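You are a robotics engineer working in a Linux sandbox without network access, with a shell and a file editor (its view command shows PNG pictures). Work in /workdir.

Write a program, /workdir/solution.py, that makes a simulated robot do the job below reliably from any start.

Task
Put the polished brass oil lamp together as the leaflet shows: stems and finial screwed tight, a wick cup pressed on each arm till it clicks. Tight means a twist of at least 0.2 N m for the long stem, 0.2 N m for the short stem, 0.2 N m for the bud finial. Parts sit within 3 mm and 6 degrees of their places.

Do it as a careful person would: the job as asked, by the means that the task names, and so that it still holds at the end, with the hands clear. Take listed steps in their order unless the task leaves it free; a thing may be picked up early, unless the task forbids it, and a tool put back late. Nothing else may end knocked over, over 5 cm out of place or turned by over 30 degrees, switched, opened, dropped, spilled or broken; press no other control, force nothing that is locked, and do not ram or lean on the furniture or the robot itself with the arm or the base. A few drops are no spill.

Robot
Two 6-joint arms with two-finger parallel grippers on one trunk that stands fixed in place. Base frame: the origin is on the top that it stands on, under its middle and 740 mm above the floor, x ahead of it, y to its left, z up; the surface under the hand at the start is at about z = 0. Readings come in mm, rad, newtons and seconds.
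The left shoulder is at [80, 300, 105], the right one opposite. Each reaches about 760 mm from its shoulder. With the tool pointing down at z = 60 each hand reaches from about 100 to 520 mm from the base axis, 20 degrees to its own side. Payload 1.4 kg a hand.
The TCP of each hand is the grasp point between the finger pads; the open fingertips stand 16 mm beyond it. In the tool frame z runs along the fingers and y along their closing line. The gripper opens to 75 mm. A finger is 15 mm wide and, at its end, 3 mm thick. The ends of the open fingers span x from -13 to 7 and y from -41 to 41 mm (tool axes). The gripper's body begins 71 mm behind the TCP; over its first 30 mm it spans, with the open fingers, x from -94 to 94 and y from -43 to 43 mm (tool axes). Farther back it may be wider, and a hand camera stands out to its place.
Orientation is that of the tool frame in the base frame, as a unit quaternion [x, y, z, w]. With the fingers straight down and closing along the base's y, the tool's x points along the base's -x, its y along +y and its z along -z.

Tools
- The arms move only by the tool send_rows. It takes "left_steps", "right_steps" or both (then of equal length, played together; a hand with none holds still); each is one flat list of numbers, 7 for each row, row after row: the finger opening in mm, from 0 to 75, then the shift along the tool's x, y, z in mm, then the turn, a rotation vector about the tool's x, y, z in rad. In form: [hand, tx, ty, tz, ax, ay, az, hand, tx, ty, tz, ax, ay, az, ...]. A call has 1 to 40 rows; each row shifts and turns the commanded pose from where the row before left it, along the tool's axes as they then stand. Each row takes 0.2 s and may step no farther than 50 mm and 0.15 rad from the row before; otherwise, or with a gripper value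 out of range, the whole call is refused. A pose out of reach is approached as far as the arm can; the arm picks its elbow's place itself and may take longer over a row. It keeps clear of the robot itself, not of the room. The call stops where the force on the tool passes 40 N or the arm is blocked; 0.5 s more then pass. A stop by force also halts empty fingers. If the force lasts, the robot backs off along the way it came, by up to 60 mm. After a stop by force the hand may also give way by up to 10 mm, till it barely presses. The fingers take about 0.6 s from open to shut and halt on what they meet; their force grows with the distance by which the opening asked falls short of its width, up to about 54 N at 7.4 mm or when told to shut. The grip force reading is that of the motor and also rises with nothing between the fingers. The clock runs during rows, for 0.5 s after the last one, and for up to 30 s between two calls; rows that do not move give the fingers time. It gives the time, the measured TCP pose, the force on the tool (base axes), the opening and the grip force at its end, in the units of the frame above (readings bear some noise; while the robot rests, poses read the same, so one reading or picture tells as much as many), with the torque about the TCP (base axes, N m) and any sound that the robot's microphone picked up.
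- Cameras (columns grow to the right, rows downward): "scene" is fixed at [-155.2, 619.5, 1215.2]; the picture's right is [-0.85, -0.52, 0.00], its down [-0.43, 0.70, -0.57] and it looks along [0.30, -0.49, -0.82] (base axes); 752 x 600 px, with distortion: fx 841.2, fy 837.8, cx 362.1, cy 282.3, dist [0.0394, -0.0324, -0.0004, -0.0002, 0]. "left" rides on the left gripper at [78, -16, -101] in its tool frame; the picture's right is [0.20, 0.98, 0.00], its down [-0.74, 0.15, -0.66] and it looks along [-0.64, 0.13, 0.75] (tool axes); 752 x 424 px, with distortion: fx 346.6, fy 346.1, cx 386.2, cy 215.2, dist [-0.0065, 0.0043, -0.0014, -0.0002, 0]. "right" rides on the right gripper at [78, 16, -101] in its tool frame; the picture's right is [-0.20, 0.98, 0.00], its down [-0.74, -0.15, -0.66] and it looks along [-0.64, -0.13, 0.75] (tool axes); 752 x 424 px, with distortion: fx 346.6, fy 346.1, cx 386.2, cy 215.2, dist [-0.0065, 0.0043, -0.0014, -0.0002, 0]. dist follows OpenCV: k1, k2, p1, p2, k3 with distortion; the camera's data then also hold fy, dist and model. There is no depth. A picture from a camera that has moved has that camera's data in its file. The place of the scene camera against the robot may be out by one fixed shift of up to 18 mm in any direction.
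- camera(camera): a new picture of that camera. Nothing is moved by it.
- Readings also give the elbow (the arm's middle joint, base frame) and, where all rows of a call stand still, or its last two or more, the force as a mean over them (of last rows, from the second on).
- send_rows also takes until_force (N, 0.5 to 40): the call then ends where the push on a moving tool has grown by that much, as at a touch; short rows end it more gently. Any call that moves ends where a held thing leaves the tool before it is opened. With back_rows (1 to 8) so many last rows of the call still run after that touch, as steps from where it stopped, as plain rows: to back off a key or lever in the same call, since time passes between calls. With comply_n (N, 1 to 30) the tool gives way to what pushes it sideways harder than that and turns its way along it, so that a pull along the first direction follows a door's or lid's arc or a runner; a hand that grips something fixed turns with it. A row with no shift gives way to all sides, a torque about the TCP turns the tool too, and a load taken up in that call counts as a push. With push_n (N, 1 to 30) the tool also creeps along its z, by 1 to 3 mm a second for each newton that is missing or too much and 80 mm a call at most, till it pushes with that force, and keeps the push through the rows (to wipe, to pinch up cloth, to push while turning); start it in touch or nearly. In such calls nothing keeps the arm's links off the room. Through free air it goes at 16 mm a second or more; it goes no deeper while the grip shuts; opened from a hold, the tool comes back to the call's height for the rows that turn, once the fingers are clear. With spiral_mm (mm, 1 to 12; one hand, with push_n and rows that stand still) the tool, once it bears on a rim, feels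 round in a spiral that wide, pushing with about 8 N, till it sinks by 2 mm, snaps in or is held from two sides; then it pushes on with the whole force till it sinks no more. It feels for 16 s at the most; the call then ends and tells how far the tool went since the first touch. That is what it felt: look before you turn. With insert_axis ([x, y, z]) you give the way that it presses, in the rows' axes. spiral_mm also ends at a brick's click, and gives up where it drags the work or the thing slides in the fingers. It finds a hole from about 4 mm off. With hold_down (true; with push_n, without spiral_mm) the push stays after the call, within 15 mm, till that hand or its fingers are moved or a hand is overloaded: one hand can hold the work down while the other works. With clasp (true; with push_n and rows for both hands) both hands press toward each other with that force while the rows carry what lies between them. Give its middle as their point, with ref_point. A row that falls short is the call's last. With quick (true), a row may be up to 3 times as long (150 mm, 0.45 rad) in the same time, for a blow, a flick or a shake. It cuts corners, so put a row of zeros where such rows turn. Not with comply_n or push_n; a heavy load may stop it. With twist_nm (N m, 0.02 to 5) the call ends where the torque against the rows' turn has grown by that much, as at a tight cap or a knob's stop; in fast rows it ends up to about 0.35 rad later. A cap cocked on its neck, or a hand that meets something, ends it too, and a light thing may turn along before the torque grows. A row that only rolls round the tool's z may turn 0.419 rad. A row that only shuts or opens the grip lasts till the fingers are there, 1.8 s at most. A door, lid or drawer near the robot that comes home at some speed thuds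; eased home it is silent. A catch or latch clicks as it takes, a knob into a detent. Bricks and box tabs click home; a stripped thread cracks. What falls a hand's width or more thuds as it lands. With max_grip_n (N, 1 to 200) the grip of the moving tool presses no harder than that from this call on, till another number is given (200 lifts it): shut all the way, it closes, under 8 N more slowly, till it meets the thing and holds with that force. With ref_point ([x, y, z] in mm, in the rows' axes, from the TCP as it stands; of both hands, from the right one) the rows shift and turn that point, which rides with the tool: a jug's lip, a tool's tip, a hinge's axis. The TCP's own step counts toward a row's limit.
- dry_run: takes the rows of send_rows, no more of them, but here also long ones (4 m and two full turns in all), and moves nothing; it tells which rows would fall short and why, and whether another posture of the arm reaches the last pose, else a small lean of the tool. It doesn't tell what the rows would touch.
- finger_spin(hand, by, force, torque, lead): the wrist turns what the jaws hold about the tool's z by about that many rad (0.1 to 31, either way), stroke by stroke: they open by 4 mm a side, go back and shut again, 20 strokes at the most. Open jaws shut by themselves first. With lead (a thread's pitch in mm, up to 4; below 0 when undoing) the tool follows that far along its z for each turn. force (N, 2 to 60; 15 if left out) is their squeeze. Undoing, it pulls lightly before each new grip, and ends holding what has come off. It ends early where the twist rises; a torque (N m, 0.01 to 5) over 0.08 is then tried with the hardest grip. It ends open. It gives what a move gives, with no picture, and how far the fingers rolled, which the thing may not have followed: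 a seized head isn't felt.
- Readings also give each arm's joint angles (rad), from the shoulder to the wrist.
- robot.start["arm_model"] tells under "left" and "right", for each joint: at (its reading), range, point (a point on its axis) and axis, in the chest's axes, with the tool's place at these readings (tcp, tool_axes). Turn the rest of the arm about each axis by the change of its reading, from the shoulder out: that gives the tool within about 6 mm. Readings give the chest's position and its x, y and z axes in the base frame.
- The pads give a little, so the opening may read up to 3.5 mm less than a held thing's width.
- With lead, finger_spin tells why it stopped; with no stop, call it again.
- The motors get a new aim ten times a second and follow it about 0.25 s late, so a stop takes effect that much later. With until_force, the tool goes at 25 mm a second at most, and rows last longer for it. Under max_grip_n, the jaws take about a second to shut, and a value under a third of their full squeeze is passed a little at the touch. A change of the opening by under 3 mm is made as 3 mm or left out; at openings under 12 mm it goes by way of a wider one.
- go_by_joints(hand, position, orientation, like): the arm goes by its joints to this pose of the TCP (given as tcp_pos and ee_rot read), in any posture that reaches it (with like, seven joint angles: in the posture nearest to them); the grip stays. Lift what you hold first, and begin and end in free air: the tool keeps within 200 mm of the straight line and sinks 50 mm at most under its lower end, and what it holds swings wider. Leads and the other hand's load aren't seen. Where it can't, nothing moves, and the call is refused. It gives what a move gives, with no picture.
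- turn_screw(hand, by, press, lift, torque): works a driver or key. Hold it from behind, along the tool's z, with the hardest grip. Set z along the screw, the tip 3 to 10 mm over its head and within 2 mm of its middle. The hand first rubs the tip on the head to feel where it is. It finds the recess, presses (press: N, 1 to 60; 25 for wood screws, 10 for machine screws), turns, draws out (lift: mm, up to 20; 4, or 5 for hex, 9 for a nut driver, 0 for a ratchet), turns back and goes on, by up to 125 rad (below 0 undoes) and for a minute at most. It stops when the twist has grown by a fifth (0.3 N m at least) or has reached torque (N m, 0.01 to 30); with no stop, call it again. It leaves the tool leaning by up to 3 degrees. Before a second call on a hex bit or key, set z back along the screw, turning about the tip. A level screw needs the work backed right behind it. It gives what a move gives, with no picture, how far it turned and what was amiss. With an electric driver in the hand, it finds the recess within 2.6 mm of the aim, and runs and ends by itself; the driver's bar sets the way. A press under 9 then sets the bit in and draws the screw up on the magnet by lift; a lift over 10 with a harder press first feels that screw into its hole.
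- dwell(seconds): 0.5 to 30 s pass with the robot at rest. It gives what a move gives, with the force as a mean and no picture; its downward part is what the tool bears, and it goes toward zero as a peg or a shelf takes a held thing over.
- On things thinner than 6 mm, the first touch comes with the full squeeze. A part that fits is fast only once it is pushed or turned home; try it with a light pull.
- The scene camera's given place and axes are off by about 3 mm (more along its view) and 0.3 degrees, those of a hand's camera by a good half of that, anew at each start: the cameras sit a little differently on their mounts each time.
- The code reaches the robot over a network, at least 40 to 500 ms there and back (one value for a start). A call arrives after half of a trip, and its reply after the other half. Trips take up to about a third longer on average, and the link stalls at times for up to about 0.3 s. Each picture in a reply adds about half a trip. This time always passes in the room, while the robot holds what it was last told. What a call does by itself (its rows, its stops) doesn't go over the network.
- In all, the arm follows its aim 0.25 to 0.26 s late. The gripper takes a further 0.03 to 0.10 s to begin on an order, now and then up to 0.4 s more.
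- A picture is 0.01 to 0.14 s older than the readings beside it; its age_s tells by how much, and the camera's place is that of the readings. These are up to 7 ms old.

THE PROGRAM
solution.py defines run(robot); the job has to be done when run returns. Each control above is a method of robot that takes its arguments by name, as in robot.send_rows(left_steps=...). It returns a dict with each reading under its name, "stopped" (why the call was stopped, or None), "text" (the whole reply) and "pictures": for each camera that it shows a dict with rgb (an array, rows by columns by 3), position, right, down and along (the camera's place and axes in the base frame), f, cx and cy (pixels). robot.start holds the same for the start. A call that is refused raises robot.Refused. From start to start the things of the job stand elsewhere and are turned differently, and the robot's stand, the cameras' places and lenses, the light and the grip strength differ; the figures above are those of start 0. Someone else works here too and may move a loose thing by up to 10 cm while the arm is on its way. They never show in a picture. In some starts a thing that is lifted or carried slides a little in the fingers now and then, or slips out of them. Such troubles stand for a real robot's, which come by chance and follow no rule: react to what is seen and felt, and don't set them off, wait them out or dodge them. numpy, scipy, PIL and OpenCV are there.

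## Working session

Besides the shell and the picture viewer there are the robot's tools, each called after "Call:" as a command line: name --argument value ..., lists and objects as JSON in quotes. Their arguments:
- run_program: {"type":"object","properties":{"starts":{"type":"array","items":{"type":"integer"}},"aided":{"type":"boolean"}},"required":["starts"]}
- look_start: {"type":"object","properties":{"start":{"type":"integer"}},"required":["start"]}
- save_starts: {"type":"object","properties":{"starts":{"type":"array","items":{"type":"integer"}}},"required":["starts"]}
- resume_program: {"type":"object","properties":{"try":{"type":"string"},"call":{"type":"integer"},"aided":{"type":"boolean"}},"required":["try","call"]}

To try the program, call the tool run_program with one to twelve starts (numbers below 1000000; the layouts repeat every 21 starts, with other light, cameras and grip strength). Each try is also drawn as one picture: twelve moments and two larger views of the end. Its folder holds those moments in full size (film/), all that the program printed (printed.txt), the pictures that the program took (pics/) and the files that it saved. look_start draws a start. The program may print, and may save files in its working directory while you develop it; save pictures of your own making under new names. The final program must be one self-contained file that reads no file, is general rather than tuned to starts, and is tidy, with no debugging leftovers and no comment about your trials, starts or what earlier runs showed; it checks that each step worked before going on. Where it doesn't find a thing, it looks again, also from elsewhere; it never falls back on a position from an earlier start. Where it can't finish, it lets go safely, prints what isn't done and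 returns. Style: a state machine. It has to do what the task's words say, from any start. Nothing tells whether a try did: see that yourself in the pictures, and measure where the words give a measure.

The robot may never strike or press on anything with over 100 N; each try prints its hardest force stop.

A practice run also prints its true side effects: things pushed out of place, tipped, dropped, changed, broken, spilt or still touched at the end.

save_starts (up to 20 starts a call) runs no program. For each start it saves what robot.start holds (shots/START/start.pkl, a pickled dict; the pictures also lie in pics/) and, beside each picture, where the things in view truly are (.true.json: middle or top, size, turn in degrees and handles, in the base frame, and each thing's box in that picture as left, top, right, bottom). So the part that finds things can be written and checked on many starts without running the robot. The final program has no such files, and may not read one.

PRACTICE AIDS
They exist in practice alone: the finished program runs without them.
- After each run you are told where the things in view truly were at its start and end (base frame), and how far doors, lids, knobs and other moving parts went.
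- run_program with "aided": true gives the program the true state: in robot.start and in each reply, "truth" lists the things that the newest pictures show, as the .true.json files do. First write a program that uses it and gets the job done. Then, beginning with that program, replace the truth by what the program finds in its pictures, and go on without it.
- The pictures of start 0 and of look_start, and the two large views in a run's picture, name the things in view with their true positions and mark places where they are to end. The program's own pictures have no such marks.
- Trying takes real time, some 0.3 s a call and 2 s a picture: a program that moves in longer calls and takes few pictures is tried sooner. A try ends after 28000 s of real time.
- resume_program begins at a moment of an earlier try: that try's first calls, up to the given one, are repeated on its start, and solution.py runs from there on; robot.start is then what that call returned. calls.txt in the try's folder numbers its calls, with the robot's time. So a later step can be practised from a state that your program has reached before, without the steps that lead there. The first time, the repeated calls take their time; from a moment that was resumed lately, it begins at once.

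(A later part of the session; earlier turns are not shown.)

```bash
cd /workdir && cat src/e_world.py src/f_arm.py
```

```text
LEAFLET_WIDTH, LEAFLET_DEPTH, LEAFLET_HEIGHT, LEAFLET_LEAN = 420.0, 193.0, 265.0, 0.577


def resting_sigma(pose, across, yaw):
    """Uncertainty of a part on the table, given that of its place and its direction."""
    if 0.1 < tilt_of(pose) < 3:
        return [across, across, 0.7, 0.015, 0.015, yaw]
    return [across, across, 0.25, 0.002, 0.002, yaw]


class World:
    """What the cameras have shown so far."""

    def __init__(self, robot):
        self.robot = robot
        self.belief = Belief()
        self.hands = {side: Hand(self.belief, side) for side in SIDES}
        self.scene_camera = None
        self.parts = []
        self.foot = None
        self.leads = []                 # places of brass that has not been recognised
        self.dropped = set()            # kinds of which one has fallen
        self.leaflet, self.leaflet_pixel, self.leaflet_evidence = None, None, -1.0
        self.scene_table = False        # which pixels of the scene picture have shown the table
        self.last_scene = None

    def loose(self, kind=None):
        return [part for part in self.parts if not part.parent and part is not self.foot and kind in (None, part.kind)]

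    def forget(self, part):
        self.parts.remove(part)
        self.belief.remove(part)

    def spread(self, frame, against, point):
        """Jacobian and covariance of one frame's pose against another, about a point."""
        jacobian = frame.jacobian(point) - against.jacobian(point)
        return jacobian, jacobian @ self.belief.cov @ jacobian.T

    def look(self, name):
        """Takes a picture and brings everything up to date. Returns the parts that were found in it."""
        data = self.robot.camera(camera=name)["pictures"][name]
        if name == "scene" and not self.scene_camera:
            pose = shift(data["position"])
            pose[:3, :3] = Rotation.from_matrix(np.c_[data["right"], data["down"], data["along"]]).as_matrix()
            self.scene_camera = Frame(self.belief, None, pose, [10, 10, 10, 0.006, 0.006, 0.006])
        picture = Picture(data, self.scene_camera if name == "scene" else self.hands[name].camera, list(self.hands.values()))
        if name == "scene":
            self.last_scene = picture
            self.scene_table = self.scene_table | picture.table | (picture.brass > 0.5)
        return self._track(picture) + self._discover(picture)

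    def _measure(self, picture, part):
        jacobian, cov = self.spread(part, picture.camera, part.centre)
        fit = picture.fit(part.kind, part.pose, 2 * cov, picture.cover(other for other in self.parts if other is not part))
        if part.sure and fit.score > 0.55 and fit.shown > 0.12:
            surprise = fit.twist @ np.linalg.pinv(cov, 1e-12) @ fit.twist
            trust = min(1.0, 12 / (6 + surprise))
            self.belief.update(jacobian, trust * fit.information, trust * fit.pull)
        return fit

    def _track(self, picture):
        def prominence(part):
            rim = apply(part.pose, circle(part.kind.radius, part.kind.height / 2, 8))
            return part.kind.size * picture.detail(part.centre) * (0.1 + np.mean(~picture.hidden(rim)))

        seen = []
        for part in sorted(self.parts, key=lambda part: (not part.sure, -prominence(part))):
            detail = picture.detail(part.centre)
            if detail * part.kind.size < 10 or detail < 0.6 and picture.camera is not self.scene_camera:
                continue
            fit = self._measure(picture, part)
            if not part.parent:
                area = picture.cover([part]) > 0
                gone = fit.score < 0.5 and fit.shown > 0.3 and area.any() and picture.table[area].mean() > 0.4
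                doubtful = fit.shown > 0.7 and (fit.score < 0.45 and detail > 1.1 if part.sure else detail > 1.1 * part.detail)
                if part is self.foot:
                    if gone:
                        part.put(None, part.local, resting_sigma(part.local, 35, 0.3))
                elif gone or doubtful and self._steep(picture, part.centre):
                    self.forget(part)
                    if not gone:
                        self.leads.append(part.centre)
                    continue
            if fit.score > 0.55 and fit.shown > 0.12:
                seen.append(part)
        return seen

    @staticmethod
    def _steep(picture, point):
        return unit(origin(picture.camera.pose) - point)[2] > 0.33

    def _blobs(self, picture):
        """Patches of brass on the table that no known part explains, the largest first, with their places."""
        brass = (picture.brass > 0.5) & ~grown(picture.cover(self.parts), 3)
        count, labels, stats, middles = cv2.connectedComponentsWithStats(shrunk(grown(brass, 1), 1).astype(np.uint8))
        for label in 1 + np.argsort(-stats[1:, cv2.CC_STAT_AREA]):
            place = picture.at_height(middles[label], 10)
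            reach = min(norm(place - origin(hand.parent.pose)) for hand in self.hands.values())
            if stats[label, cv2.CC_STAT_AREA] > 170 * picture.detail(place) ** 2 and reach < 770 and self._steep(picture, place):
                blob = labels == label
                if picture.table[grown(blob, 4) & ~grown(blob, 2)].mean() > 0.3:
                    borders = cv2.findContours(blob.astype(np.uint8), cv2.RETR_EXTERNAL, cv2.CHAIN_APPROX_NONE)[0]
                    yield cv2.drawContours(blob.astype(np.uint8), borders, -1, 1, -1) > 0, place

    def _discover(self, picture):
        self.leads = [lead for lead in self.leads if picture.detail(lead) < 0.9 or not self._steep(picture, lead)
                      or picture.hidden(lead + circle(25, 0, 6)).any()]
        found = []
        for blob, place in self._blobs(picture):
            others = picture.cover(self.parts)
            if others[blob].mean() > 128:
                continue
            fitted = Counter(part.kind.name for part in self.parts if part.parent or part is self.foot)
            kinds = [kind for name, kind in KINDS.items() if fitted[name] < (5 if name == "cup" else 1)]
            quality, kind, pose, shown = picture.recognise(blob, others, kinds, self.dropped)
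            if quality > 0.72 and shown > 0.4:
                found.append(self._add(picture, kind, pose, quality > 0.82 and shown > (0.6 if kind.size > 110 else 0.85)))
            elif (all(norm(place - lead) > 40 for lead in self.leads)
                  and all(norm((place - part.centre)[:2]) > part.kind.size / 2 + 10 for part in self.parts)):
                self.leads.append(place)
        return [part for part in found if part in self.parts]

    def _add(self, picture, kind, pose, clear):
        rest = min(kind.rests, key=lambda rest: abs(rest.tilt - tilt_of(pose)))
        part = Part(self.belief, kind, laid(pose, rest), resting_sigma(pose, 12, 0.1))
        part.detail = picture.detail(part.centre)
        part.sure = clear and part.detail * kind.size > (38 if kind.size < 50 or kind.size > 110 else 48)
        for other in self.loose():
            twin = other.kind is kind and kind.name != "cup" and part.sure and other.sure
            if twin or norm((other.centre - part.centre)[:2]) < 0.8 * min(kind.radius, other.kind.radius):
                self.forget(other)
        self.parts.append(part)
        self.leads = [lead for lead in self.leads if norm((lead - part.centre)[:2]) > kind.size / 2 + 15]
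        if part.sure:
            self._measure(picture, part)
            if kind.name == "foot":
                self.foot = part
        return part

    def on_table(self, points):
        """Which points the scene camera has seen to be well on the table."""
        pixels = self.last_scene.pixels(points)
        table = shrunk(grown(self.scene_table, 4), 12).astype(np.uint8)
        return self.last_scene.inside(pixels) & (sample(table, pixels) > 0)

    def find_leaflet(self):
        """Searches the last scene picture for the leaflet, and keeps the best find of all pictures."""
        def best(candidates, count):
            poses = spin("z", candidates[:, 0] * DEG) @ shift(candidates[:, [1, 2, 0]] * (1, 1, 0))
            evidence = np.concatenate([self._leaflet_evidence(poses[i:i + 800]) for i in range(0, len(poses), 800)])
            order = np.argsort(-evidence)[:count]
            return candidates[order], poses[order[0]], evidence[order[0]]

        candidates = best(np.stack(grid(np.arange(-70, 71, 5), np.arange(380, 760, 14), np.arange(-560, 561, 40)), -1), 40)[0]
        for step in (1, 1, 0.5, 0.25):
            around = np.stack(grid([-2.5, 0, 2.5], [-12, -5, 0, 5, 12], [-20, 0, 20]), -1) * step
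            candidates, pose, evidence = best((candidates[:, None] + around).reshape(-1, 3), 20)
        if evidence > self.leaflet_evidence:
            self.leaflet, self.leaflet_evidence = pose, evidence
            self.leaflet_pixel = self.last_scene.pixels(origin(pose))

    def leaflet_pose(self):
        """The middle of the leaflet's lower edge, with x pointing into it."""
        return shift(self.last_scene.at_height(self.leaflet_pixel, 0) - origin(self.leaflet)) @ self.leaflet

    def _leaflet_evidence(self, poses):
        """How well the leaflet's pale, leaning sheet at each pose stands out in the last scene picture."""
        picture = self.last_scene
        across, up = np.linspace(-1, 1, 11) * (LEAFLET_WIDTH / 2 - 15), np.linspace(20, LEAFLET_HEIGHT - 20, 4)
        border = np.array([(0, y, 0, 0, -1) for y in across] + [(LEAFLET_HEIGHT, y, 1, 0, 1) for y in across[::2]]
                          + [(z, side * LEAFLET_WIDTH / 2, 1, side, 0) for z in up for side in (-1, 1)])
        z, y, free, out_y, out_z = border.T
        edge, outward = np.c_[LEAFLET_LEAN * z, y, z], 11 * np.c_[LEAFLET_LEAN * out_z, out_y, out_z]
        shown = ~picture.hidden(apply(poses, edge).reshape(-1, 3)).reshape(len(poses), -1)
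        inner, outer = (picture.pixels(apply(poses, edge + sign * outward)) for sign in (-1, 1))
        pale = np.log(cv2.morphologyEx(picture.rgb[..., 2], cv2.MORPH_CLOSE, np.ones((5, 5))) + 10)
        step = np.clip((sample(pale, inner) - sample(pale, outer)) / 0.2, -0.3, 1)
        table = picture.table.astype(np.float32)
        return (shown * step * (1 - sample(table, inner)) * np.maximum(free, sample(table, outer))).mean(1)


# ------------------------------------------------------------------------------------------------------ motion

class Trouble(Exception):
    """A step did not go as planned."""


class Slipped(Trouble):
    """The held part has left the fingers."""


def part_balls(kind):
    """Balls (x, y, z, radius) that fill a part."""
    balls = []
    for radius, bottom, top in kind.cylinders:
        if radius > 25:
            size = (top - bottom) / 2 + 3
            balls += [(*p, size) for p in circle(radius - size + 2, (bottom + top) / 2, 18)]
            balls += [(*p, size) for p in circle(radius / 2, (bottom + top) / 2, 8)]
        else:
            count = int((top - bottom) / 18) + 1
            balls += [(0, 0, bottom + (top - bottom) * (i + 0.5) / count, radius) for i in range(count)]
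    return np.array(balls)


def part_cylinders(kind, pose):
    """Upright cylinders (x, y, radius, bottom, top) round a part."""
    if tilt_of(pose) < 0.2:
        return [(*origin(pose)[:2], r, pose[2, 3] + bottom, pose[2, 3] + top) for r, bottom, top in kind.cylinders]
    balls = part_balls(kind)
    return [(x, y, r, z - r, z + r) for (x, y, z), r in zip(apply(pose, balls[:, :3]), balls[:, 3] + 1)]


def distances(points, others):
    return np.sqrt(np.abs((points ** 2).sum(-1)[..., None] - 2 * points @ others.T + (others ** 2).sum(-1)))


class Room:
    """The obstacles that one arm has to keep clear of, as they stand now."""

    def __init__(self, arm, without=(), alone=False):
        world, self.arm = arm.world, arm
        self.things = np.array([c for part in world.parts if part not in without and part is not arm.load
                                for c in part_cylinders(part.kind, part.pose)]
                               + [(x, y, 30, 0, 30 if world.foot else 95) for x, y, _ in world.leads]).reshape(-1, 5)
        self.to_leaflet = inverse(world.leaflet_pose())
        self.other = None if alone else arm.other.balls(arm.other.hand.read, arm.other.opening, arm.other.load)

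    def clearance(self, q, opening, load=None, low=False):
        """Least distance to any obstacle for each set of joint angles. With low, fingers may touch the table."""
        if len(q) > 200:
            return np.concatenate([self.clearance(q[i:i + 200], opening, load, low) for i in range(0, len(q), 200)])
        centres, radii = self.arm.balls(q, opening, load)

        def from_cylinders(cylinders):
            across = distances(centres[..., :2], cylinders[:, :2]) - cylinders[:, 2]
            up = np.maximum(cylinders[:, 3] - centres[..., 2:], centres[..., 2:] - cylinders[:, 4])
            return np.where((across > 0) & (up > 0), np.hypot(across, up), np.maximum(across, up)).min(-1, initial=500)

        table, stand = centres[..., 2].copy(), from_cylinders(STAND) - 8
        table[:, LINK_BALLS:LINK_BALLS + 28] += 40 * low
        stand[:, :UPPER_ARM_BALLS] = 500
        own = norm(centres[:, LINK_BALLS:, None] - centres[:, None, :UPPER_ARM_BALLS]) - radii[:UPPER_ARM_BALLS]
        stand[:, LINK_BALLS:] = np.minimum(stand[:, LINK_BALLS:], own.min(-1))
        x, y, z = np.moveaxis(apply(self.to_leaflet, centres), -1, 0)
        leaflet = np.max([(LEAFLET_LEAN * z - x - 8) / np.hypot(1, LEAFLET_LEAN), np.abs(y) - LEAFLET_WIDTH / 2 - 15,
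                          z - LEAFLET_HEIGHT - 10, x - LEAFLET_DEPTH], 0)
        gaps = np.min([from_cylinders(self.things), table, stand, leaflet], 0)
        if self.other:
            gaps = np.minimum(gaps, (distances(centres, self.other[0]) - self.other[1]).min(-1) - 15)
        return (gaps - radii).min(-1)

    def route(self, start, goal, rng):
        """Joint angles of the corners of a free path: the straight one, or the shortest over random postures."""
        arm = self.arm
        ends = np.array([start, goal])
        at_ends = self.clearance(ends, arm.opening, arm.load)

        def free(q):
            needed = (at_ends - 2 + 35 * distances(q, ends)).min(1, initial=25)
            return self.clearance(q, arm.opening, arm.load) > needed

        def line_free(a, b):
            return free(np.linspace(a, b, 2 + int(norm((b - a) * JOINT_REACH) / 14))).all()

        if line_free(start, goal):
            return [goal]
        for count in (300, 1200):
            between = start + rng.uniform(-0.1, 1.1, (count, 1)) * (goal - start)
            poses = arm.pose_at(between)
            swing = between[:, 0] + rng.normal(0, 0.3, count)
            places = origin(arm.hand.parent.pose) + towards(swing) * rng.uniform(200, 450, (count, 1))
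            nodes = np.vstack([
                between + rng.normal(0, 0.25, (count, 6)),
                arm.solve(shift(rng.normal(0, 50, (count, 3)) + 50 * Z) @ poses),
                arm.solve(shift(places + rng.uniform(80, 400, (count, 1)) * Z) @ attitude(swing, rng.uniform(0.2, 1.3, count)))])
            nodes = rng.permutation(nodes[slack(nodes) > 0.03])[:count]
            nodes = np.vstack([ends, nodes[free(nodes)][:count // 3]])
            cost = distances(nodes * JOINT_REACH, nodes * JOINT_REACH) + 20
            checked = {}
            for _ in range(2 * count):
                before = dijkstra(cost, indices=1, return_predecessors=True)[1]
                if before[0] < 0:
                    break
                path = [0]
                while path[-1] != 1:
                    path.append(before[path[-1]])
                for a, b in zip(path, path[1:]):
                    if (a, b) not in checked:
                        checked[a, b] = line_free(nodes[a], nodes[b])
                    if not checked[a, b]:
                        cost[a, b] = cost[b, a] = 0
                        break
                else:
                    return list(nodes[path[1:]])
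        raise Trouble("there is no free path")


def slack(q):
    """How far joint angles are from their nearest limit."""
    return (np.minimum(q - JOINT_MIN, JOINT_MAX - q)).min(-1)


class Arm:
    """Moves one arm. Joint angles are those of the readings, poses are true ones as far as they are known."""

    def __init__(self, robot, world, side):
        self.robot, self.world, self.side, self.hand = robot, world, side, world.hands[side]
        self.rng = np.random.default_rng(0)
        self.other = self.load = None
        self.push = np.zeros(3)         # force that the hand is to put on what it touches
        self.read(robot.start)
        self.opening = self.width
        self._restart()

    def read(self, reply):
        self.reply = reply
        q = np.array(reply[self.side + "_joint angles"])[[0, 1, 3, 4, 5, 6]] - (0, 0, 0, 0, np.pi / 2, 0)
        q[[0, 4, 5]] *= -SIDES[self.side]
        self.width = reply[self.side + "_gripper_width"]
        self.force = np.array(reply[self.side + "_contact_force"])
        self.torque = np.array(reply[self.side + "_wrist_torque"])
        self.hand.follow(q, round(self.width))

    def _restart(self):
        """Goes on from a command that equals the readings."""
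        self.goal = self.sent = self.hand.read
        self.bias = np.zeros(6)

    def solve(self, pose):
        return backward(inverse(self.hand.parent.pose) @ pose) - self.hand.joints + self.hand.read

    def pose_at(self, q):
        return self.hand.parent.pose @ forward(q + self.hand.joints - self.hand.read)[0]

    @property
    def aim(self):
        return self.pose_at(self.goal)

    def balls(self, q, opening, load):
        """Centres and radii of balls that fill the links, the hand and its load."""
        base = self.hand.parent.pose
        tool, joints = forward(q + self.hand.joints - self.hand.read)
        links, link_radii = link_balls(joints)
        balls = hand_balls(self.side, round(self.width if load else opening))
        if load:
            carried = part_balls(load.kind)
            balls = np.vstack([balls, np.c_[apply(load.local, carried[:, :3]), carried[:, 3]]])
        return apply(base, np.concatenate([links, apply(tool, balls[:, :3])], -2)), np.r_[link_radii, balls[:, 3]]

    def give(self, q, force):
        """How far the soft joints have to be commanded beyond q for the hand to exert a force."""
        return joint_torques(q, origin(forward(q)[0]), force) / STIFFNESS

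    def carry(self, part):
        self.load, self.hand.mass = part, part.kind.mass if part else 0.0

    def send(self, path, **options):
        """Runs through joint angles, one row for each. Returns whether a stop asked for in options came."""
        force = self.push + 9.81 * self.hand.mass * Z
        commands = [self.sent]
        for q in path:
            q = np.clip(q + self.bias + self.give(q, force), JOINT_MIN, JOINT_MAX)
            step = inverse(forward(commands[-1])[0]) @ forward(q)[0]
            count = 1 + int(max(norm(origin(step)) / 42, norm(turn_vector(step)) / 0.13))
            commands += list(np.linspace(commands[-1], q, count + 1)[1:])
        poses = forward(np.array(commands))[0]
        steps = inverse(poses[:-1]) @ poses[1:]
        rows = np.c_[np.full(len(steps), self.opening), origin(steps), turn_vector(steps)]
        self.goal, self.sent = path[-1], commands[-1]
        for first in range(0, len(rows), 40):
            reply = self.robot.send_rows(**{self.side + "_steps": rows[first:first + 40].ravel().tolist()}, **options)
            self.read(reply)
            self.other.read(reply)
            short = [key for key in reply if "out of reach" in key]
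            if reply["stopped"] or short:
                return self._stopped(reply["stopped"] or short[0], bool(options) and not short)
        if self.load and self.width < 6:
            raise Slipped(f"the {self.load.kind.title} slipped out of the fingers")
        return False

    def _stopped(self, reason, expected):
        if "now the measured" not in self.reply["text"]:
            reply = self.robot.go_by_joints(hand=self.side, position=list(self.reply[self.side + "_tcp_pos"]),
                                            orientation=list(self.reply[self.side + "_ee_rot"]),
                                            like=list(self.reply[self.side + "_joint angles"]))
            self.read(reply)
        self._restart()
        if "left the tool" in reason:
            raise Slipped(f"the {self.load.kind.title if self.load else 'part'} slipped out of the fingers")
        if not expected:
            raise Trouble(reason)
        return True

    def line(self, pose, step=12.0, swing=0.08, **options):
        """Goes straight to a pose."""
        start = self.aim
        move, twist = origin(pose) - origin(start), turn_vector(pose @ inverse(start))
        count = 1 + int(max(norm(move) / step, norm(twist) / swing))
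        return self.through([shift(move * s) @ about(origin(start), turn(twist * s)) @ start
                             for s in np.arange(1, count + 1) / count], **options)

    def through(self, poses, **options):
        path = self.solve(np.array(poses))
        if slack(path).min() < -0.01:
            raise Trouble("a pose is out of reach")
        return self.send(path, **options)

    def settle(self, tolerance=1.0, tries=6, point=(0, 0, 0)):
        """Makes up for friction and sag until a point of the hand is where it is meant to be."""
        for attempt in range(tries):
            if norm((apply(self.aim, point) - apply(self.hand.pose, point)) * (1, 1, 0.6)) < tolerance:
                break
            self.bias = np.clip(self.bias + (0.9 if attempt == 0 else 0.7) * (self.goal - self.hand.read), -0.06, 0.06)
            self.send([self.goal])

    def relax(self):
        """Takes the strain out of an arm that leans on something."""
        self.push, self.bias = np.zeros(3), np.zeros(6)
        self.send([self.hand.read])

    def grip(self, opening):
        if abs(opening - self.opening) > 2:
            self.opening = opening
            self.send([self.goal])

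    def swing_to(self, q):
        """Goes straight to joint angles, starting and ending gently."""
        share = np.linspace(0, 1, 9)[:, None]
        poses = forward(self.goal + share * (q - self.goal))[0]
        steps = inverse(poses[:-1]) @ poses[1:]
        count = 2 + int(max(norm(origin(steps)).sum() / 28, norm(turn_vector(steps)).sum() / 0.085))
        share = np.cumsum(np.minimum(np.minimum(np.arange(count), np.arange(count)[::-1]) + 1, 3))
        self.send(self.goal + (share / share[-1])[:, None] * (q - self.goal))

    def travel(self, pose):
        """Goes to a pose round all obstacles."""
        goal = self.solve(pose)
        if slack(goal) < -0.01:
            raise Trouble("a pose is out of reach")
        if norm(goal - self.goal) > 0.03:
            self.bias = self.bias * bool(self.load)
            for q in Room(self).route(self.goal, goal, self.rng):
                self.swing_to(q)

    def rest_pose(self, outward=25 * DEG):
        swing = outward * SIDES[self.side]
        return self.pose_at(backward(shift(210 * towards(swing) + 260 * Z) @ attitude(swing, 45 * DEG)))

    def park(self):
        self.travel(self.rest_pose())
```

```bash
cd /workdir && cat src/g_plan.py tools/build.py dev.py tools/fake.py tools/ld.py
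```

```text
# ---------------------------------------------------------------------------------------------------- planning

# Where a part is gripped when it stands and when it lies (height on its axis), the opening that this reads as,
# and the best pitch of the fingers against its axis.
Grip = namedtuple("Grip", "standing lying width pitch")
GRIPS = {
    "foot": Grip(55, 55, 7, 35), "dish": Grip(22, 15, 23.5, 35), "large": Grip(19, 13, 39.5, 35),
    "long": Grip(44, 6, 28.5, 62), "ring": Grip(26, 18, 24.5, 35), "small": Grip(18, 10, 28.5, 35),
    "short": Grip(36, 6, 26.5, 65), "star": Grip(23, 16, 23.5, 42), "finial": Grip(18, 6, 26.5, 68),
    "cup": Grip(20, 17, 35.3, 35),
}
PITCHES = np.arange(-175, 180, 10)
STANDOFF = 42.0

# A seat on the lamp: the part's pose there, and how far above it the part comes free of the rod or peg.
Seat = namedtuple("Seat", "pose depth")
Grasp = namedtuple("Grasp", "cost arm pitch hold")      # hold: the pose of the part in the tool frame


def open_width(kind):
    return GRIPS[kind.name].width + 22


def strain(room, poses, opening, least, low=False):
    """Cost of passing through each row of tool poses: it grows near joint limits and obstacles."""
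    q = room.arm.solve(poses)
    spare = slack(q).min(1)
    cost, reached = np.full(len(q), np.inf), spare > 0.04
    if reached.any():
        gap = room.clearance(q[reached].reshape(-1, 6), opening, None, low).reshape(-1, q.shape[1]).min(1)
        cost[reached] = np.where(gap > least, 3 * np.exp(-spare[reached] / 0.13) + 5 * np.exp(-gap / 10)
                                 + 0.15 * norm(q[reached, 0, 4:]), np.inf)
    return cost


def holds(kind, pitches, rest):
    """Poses of a resting part in the tool frame, for pitches of the fingers against its axis in degrees."""
    grip = GRIPS[kind.name]
    return inverse(shift((grip.standing if rest.tilt < 0.1 else grip.lying) * Z) @ attitude(0, np.asarray(pitches) * DEG))


def rest_of(kind, pose):
    return min(kind.rests, key=lambda rest: abs(rest.tilt - tilt_of(pose)))


def grasp_poses(kind, pose, pitches=PITCHES):
    """Tool poses that grip a resting part with the fingertips clear of the table, and their pitches."""
    rest = rest_of(kind, pose)
    if 0.1 < rest.tilt < 3:
        spins = np.array([0, np.pi])
    elif kind.name == "ring":
        spins = sum(grid((np.arange(5) + 0.5) * FIFTH, [-0.15, 0, 0.15]))
    else:
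        spins = np.arange(24) * 15 * DEG
    spins, pitches = grid(spins, pitches)
    poses = laid(pose, rest) @ spin("z", spins) @ inverse(holds(kind, pitches, rest))
    down = poses[:, 2, 2] < -np.cos(56 * DEG)
    poses, pitches = poses[down], pitches[down]
    lowest = apply(poses, np.c_[FINGER[:, 0], 0 * FINGER[:, 0], FINGER[:, 1]])[..., 2].min(1)
    return poses @ shift(np.maximum(0, 1 - lowest)[:, None] / poses[:, 2, 2:3] * Z), pitches


def with_standoff(poses):
    return np.stack([poses, shift(STANDOFF * Z) @ poses], 1)


def grasps(room, kind, pose):
    """The best way for an arm to pick up a resting part, for each pitch that allows it."""
    poses, pitches = grasp_poses(kind, pose)
    cost = strain(room, with_standoff(poses), open_width(kind), 2, low=True)
    best = [np.argmin(np.where(pitches == pitch, cost, np.inf)) for pitch in np.unique(pitches[np.isfinite(cost)])]
    return [Grasp(cost[i], room.arm, pitches[i], inverse(poses[i]) @ pose) for i in best]


def best_fitting(room, kind, hold, seat, keyed):
    """Cost and pose of the part on its seat, turned about its axis as suits the arm best."""
    spins = np.arange(5) * FIFTH if keyed else np.arange(45) * 8 * DEG
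    poses = seat.pose @ spin("z", spins)
    stages = [shift(height * Z) for height in (0, seat.depth + 25)] + [spin("z", -55 * DEG)] * kind.screwed
    tools = poses[:, None] @ np.array(stages) @ inverse(hold)
    cost = strain(room, tools, GRIPS[kind.name].width + 14, -3 if kind.name != "cup" else 0)
    if kind.name == "cup":
        for i in np.flatnonzero(np.isfinite(cost)):
            q = room.arm.solve(tools[i, 0])
            cost[i] += 20 * max(0, -slack(q + room.arm.give(q, -32 * Z)))
    return cost.min(), poses[cost.argmin()]


def fitting_costs(arms, kind, seats):
    """For each arm and pitch that can bring a part to one of the seats, how hard that is."""
    costs = {}
    for arm in arms:
        room = Room(arm, alone=True)
        for pitch in PITCHES[(PITCHES > 10) & (PITCHES < (90 if kind.screwed else 60))]:
            cost = min(best_fitting(room, kind, holds(kind, pitch, kind.usual_rest), seat, False)[0] for seat in seats)
            if np.isfinite(cost):
                costs[arm, pitch] = cost + ((pitch - GRIPS[kind.name].pitch) / 15) ** 2
    return costs


def direct_grasps(rooms, kind, pose, costs):
    """The grasps after which a part can be fitted without being put down again, the best first."""
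    found = [grasp._replace(cost=grasp.cost + costs[grasp.arm, grasp.pitch] - min(costs.values()))
             for room in rooms for grasp in grasps(room, kind, pose) if (grasp.arm, grasp.pitch) in costs]
    return sorted(found, key=lambda grasp: grasp.cost)


def segment_distance(points, a, b):
    along = np.clip((points - a) @ (b - a) / max((b - a) @ (b - a), 1e-6), 0, 1)
    return norm((points - a - along[..., None] * (b - a))[..., :2])


def free_spots(world, part, lane):
    """Places on the table where a part is out of the way of the others and of the lane that the lamp needs."""
    spots = np.stack(grid(np.arange(140, 540, 25), np.arange(-550, 551, 25), [0]), -1).astype(float)
    gap = np.min([segment_distance(spots, a, b) - 95 for a, b in zip(lane, lane[1:])]
                 + [norm((spots - other.centre)[:, :2]) - other.kind.size / 2 for other in world.loose() if other is not part]
                 + [norm((spots - lead)[:, :2]) - 40 for lead in world.leads]
                 + [norm(spots[:, :2] - post[:2]) - 130 for post in STAND]
                 + [-apply(inverse(world.leaflet_pose()), spots)[:, 0]], 0) - part.kind.size / 2
    good = (gap > 25) & world.on_table(spots)
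    return spots[good], gap[good]


def resting_poses(kind, spots, rest):
    """A part resting at each spot, turned in every direction: one row of poses for a spot."""
    yaws, signs = grid(np.arange(16) * np.pi / 8, [1, -1] if 0.1 < rest.tilt < 3 else [1])
    poses = spin("z", yaws) @ spin("y", signs * rest.tilt)
    return shift(spots[:, None] + rest.height * Z - poses[:, :3, 2] * (1, 1, 0) * kind.height / 2) @ poses


def best_put_down(world, arm, part, hold, lane, costs):
    """Cost and pose for putting a held part down: near by, or, given fitting costs, ready for a direct grasp."""
    kind = part.kind
    rooms = [Room(each, [part], alone=True) for each in (arm, arm.other)]
    spots, gaps = free_spots(world, part, lane)
    poses, rough = [], []
    for rest in kind.rests:
        rows = resting_poses(kind, spots, rest)
        poses.append(rows.reshape(-1, 4, 4))
        cost = np.repeat(norm(spots - part.centre) / 300 + 3 * np.exp(-gaps / 30) + (rest is not kind.usual_rest), rows.shape[1])
        if costs:
            spare = np.max([slack(each.solve(with_standoff(poses[-1] @ flip @ inverse(holds(kind, pitch, rest))))).min(1)
                            - 0.1 * (extra - min(costs.values()))
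                            for (each, pitch), extra in costs.items() for flip in spin("z", np.array([0, np.pi]))], 0)
            cost += 3 * np.exp(-np.maximum(spare, -0.3) / 0.13)
        rough.append(cost)
    poses, rough = np.concatenate(poses), np.concatenate(rough)
    tools = with_standoff(poses @ inverse(hold))
    spare = slack(arm.solve(tools)).min(1)
    usable = np.flatnonzero((spare > 0.06) & (tools[:, 0, 2, 2] < -np.cos(57 * DEG)))
    order = usable[np.argsort((rough + 3 * np.exp(-np.maximum(spare, 0) / 0.13))[usable])][:400]
    cost = rough[order] + strain(rooms[0], tools[order], open_width(kind), 4, low=True)
    best = (np.inf, None)
    for i in np.argsort(cost)[:12 if costs else 1]:
        if costs and cost[i] < best[0]:
            cost[i] += min([grasp.cost for grasp in direct_grasps(rooms, kind, poses[order[i]], costs)] + [10])
        if cost[i] < best[0]:
            best = (cost[i], poses[order[i]])
    return best


def view_poses(arm, point, distance, elevation, beyond):
    """Costs and tool poses from which the hand's camera sees a point, that many rad beyond the fingertips."""
    bearing = heading(point - origin(arm.hand.parent.pose))
    yaw, down, far = grid(np.arange(-75, 76, 25) * DEG, elevation + np.arange(-24, 25, 8) * DEG,
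                          distance * np.array([0.85, 1, 1.2, 1.5, 1.9]))
    tools = attitude(bearing + yaw, 52 * DEG - beyond - down)
    sight = tools[:, :3, :3] @ apply(spin("y", beyond), unit(-origin(arm.hand.camera.local)))
    tools = shift(point - sight * far[:, None] - apply(tools, origin(arm.hand.camera.local))) @ tools
    cost = strain(Room(arm), tools[:, None], arm.opening, 22)
    behind_post = [segment_distance(0 * Z, point * (1, 1, 0), eye * (1, 1, 0)) < 60 for eye in point - sight * far[:, None]]
    return cost + 4 * np.abs(np.log(far / distance)) + 3 * np.abs(down - elevation) + 5 * np.array(behind_post), tools


"build.py [dev|final]: concatenates src/*.py -> lamp.py (+ solution.py)"
import glob,sys
code=''.join(open(f).read() for f in sorted(glob.glob('/workdir/src/*.py'))).rstrip()+'\n'
open('/workdir/lamp.py','w').write(code)
if 'final' in sys.argv: open('/workdir/solution.py','w').write(code)
if 'dev' in sys.argv: open('/workdir/solution.py','w').write(code+'\n\n'+open('/workdir/tools/wrap.py').read())
import numpy as np, pickle, time, os
from kin import *
np.set_printoptions(precision=2,suppress=True,linewidth=170)
class Rec:
    "records every call"
    def __init__(s,robot): s.r=robot; s.log=[('start',{},s.strip(robot.start))]; s.start=robot.start; s.Refused=robot.Refused; s.last=robot.start
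    def strip(s,d):
        d=dict(d); d['pictures']={c:{k:v for k,v in p.items() if k!='rgb'} for c,p in (d.get('pictures') or {}).items()}; return d
    def __getattr__(s,n):
        f=getattr(s.r,n)
        def g(**kw):
            t=time.time(); d=f(**kw); e=s.strip(d); e['wall']=time.time()-t; s.log.append((n,kw,e))
            if 'left_tcp_pos' in d: s.last=d
            return d
        return g
    def save(s): pickle.dump(s.log,open('log.pkl','wb'))
class Arm:
    def __init__(s,r,side):
        s.r=r; s.side=side; s.k=Kin(pickle.load(open('/workdir/shots/0/start.pkl','rb')) if 'arm_model' not in r.start else r.start,side); s.sync(); s.w=75
    def meas(s):
        d=s.r.last; return np.array(d[s.side+'_tcp_pos']),Rot.from_quat(d[s.side+'_ee_rot']).as_matrix()
    def q(s): return np.array(s.r.last[s.side+'_joint angles'])[J6]
    def sync(s): s.p,s.R=s.meas()
    def rows(s,p,R,mm=40,rad=0.12):
        n=max(1,int(np.ceil(max(np.linalg.norm(p-s.p)/mm,np.linalg.norm(rotvec(s.R.T@R))/rad))))
        dp=(p-s.p)/n; dv=rotvec(s.R.T@R)/n; out=[]
        for i in range(n):
            out+=[s.w,*(s.R.T@dp),*dv]; s.p=s.p+dp; s.R=s.R@rot(dv)
        return [float(x) for x in out]
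    def go(s,p,R=None,mm=40,rad=0.12,**kw):
        rows=s.rows(np.array(p,float),s.R if R is None else R,mm,rad)
        d=s.r.send_rows(**{s.side+'_steps':rows},**kw)
        s.show(d); return d
    def show(s,d):
        mp,mR=s.meas()
        print(s.side,'t',d['t'],'cmd',s.p,'err',mp-s.p,np.degrees(rotvec(mR@s.R.T)),'F',d[s.side+'_contact_force'],'w',d[s.side+'_gripper_width'],d['stopped'])
    def goj(s,p,R,mm=40,rad=0.12,**kw):
        q0,_=s.k.ik(s.p,s.R,s.q(),0.0)
        q1,e=s.k.ik(np.array(p,float),R,q0)
        if e>0.5: q1,e=s.k.ik(np.array(p,float),R,None)
        if e>0.5: print('UNREACHABLE',p,q1,e); return None
        for n in range(1,41):
            P=[s.k.fk(q0+(q1-q0)*i/n) for i in range(1,n+1)]
            pp,RR=s.p,s.R; rows=[]; ok=True
            for a,b in P:
                dp=RR.T@(a-pp); dv=rotvec(RR.T@b); pp,RR=a,b
                ok&=np.linalg.norm(dp)<mm and np.linalg.norm(dv)<rad
                rows+=[s.w,*dp,*dv]
            if ok: break
        s.p,s.R=pp,RR; s.qc=q1
        d=s.r.send_rows(**{s.side+'_steps':[float(x) for x in rows]},**kw)
        s.show(d); print('    qerr',(s.q()-q1)*1000); return d
"a World filled from the truth of a saved start"
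from det import *
def fake(n):
    S=pickle.load(open(f'/workdir/shots/{n}/start.pkl','rb')); r=R(S); r.start=S; W=World(r); A=[Arm(r,W,s) for s in SIDES]; A[0].other,A[1].other=A[1],A[0]
    W._discover=lambda p:[]; W.look('scene'); W.find_leaflet(); return W,A
import pickle,glob,cv2,json,numpy as np,sys
sys.path.insert(0,'/workdir')
from kin import *
np.set_printoptions(precision=2,suppress=True,linewidth=170)
def load(run):
    run=glob.glob(f'/workdir/runs/{run:03d}_*')[0] if isinstance(run,int) else run
    L=pickle.load(open(run+'/log.pkl','rb'))
    fs=sorted((f for f in glob.glob(run+'/pics/*.png') if '/000_' not in f),key=lambda f:int(f.split('/')[-1].split('_')[0]))
    n0=sum(n=='camera' for n,_,_ in L); fs=fs[len(fs)-n0:]
    out=[]; last=L[0][2]; k=0
    for i,(n,kw,d) in enumerate(L):
        if 'left_tcp_pos' in d: last=d
        if n=='camera':
            c=kw['camera']; p=dict(d['pictures'][c]); p['file']=fs[k]; k+=1; p['cam']=c; p['read']=last; p['truth']=d.get('truth'); p['call']=i
            p['rgb']=cv2.imread(p['file'])[:,:,::-1].copy(); out.append(p)
    return L,out
def proj(p,X):
    X=np.atleast_2d(X)-p['position']; z=X@p['along']
    return np.c_[X@p['right']/z*p['f']+p['cx'],X@p['down']/z*p['fy']+p['cy']],z
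```

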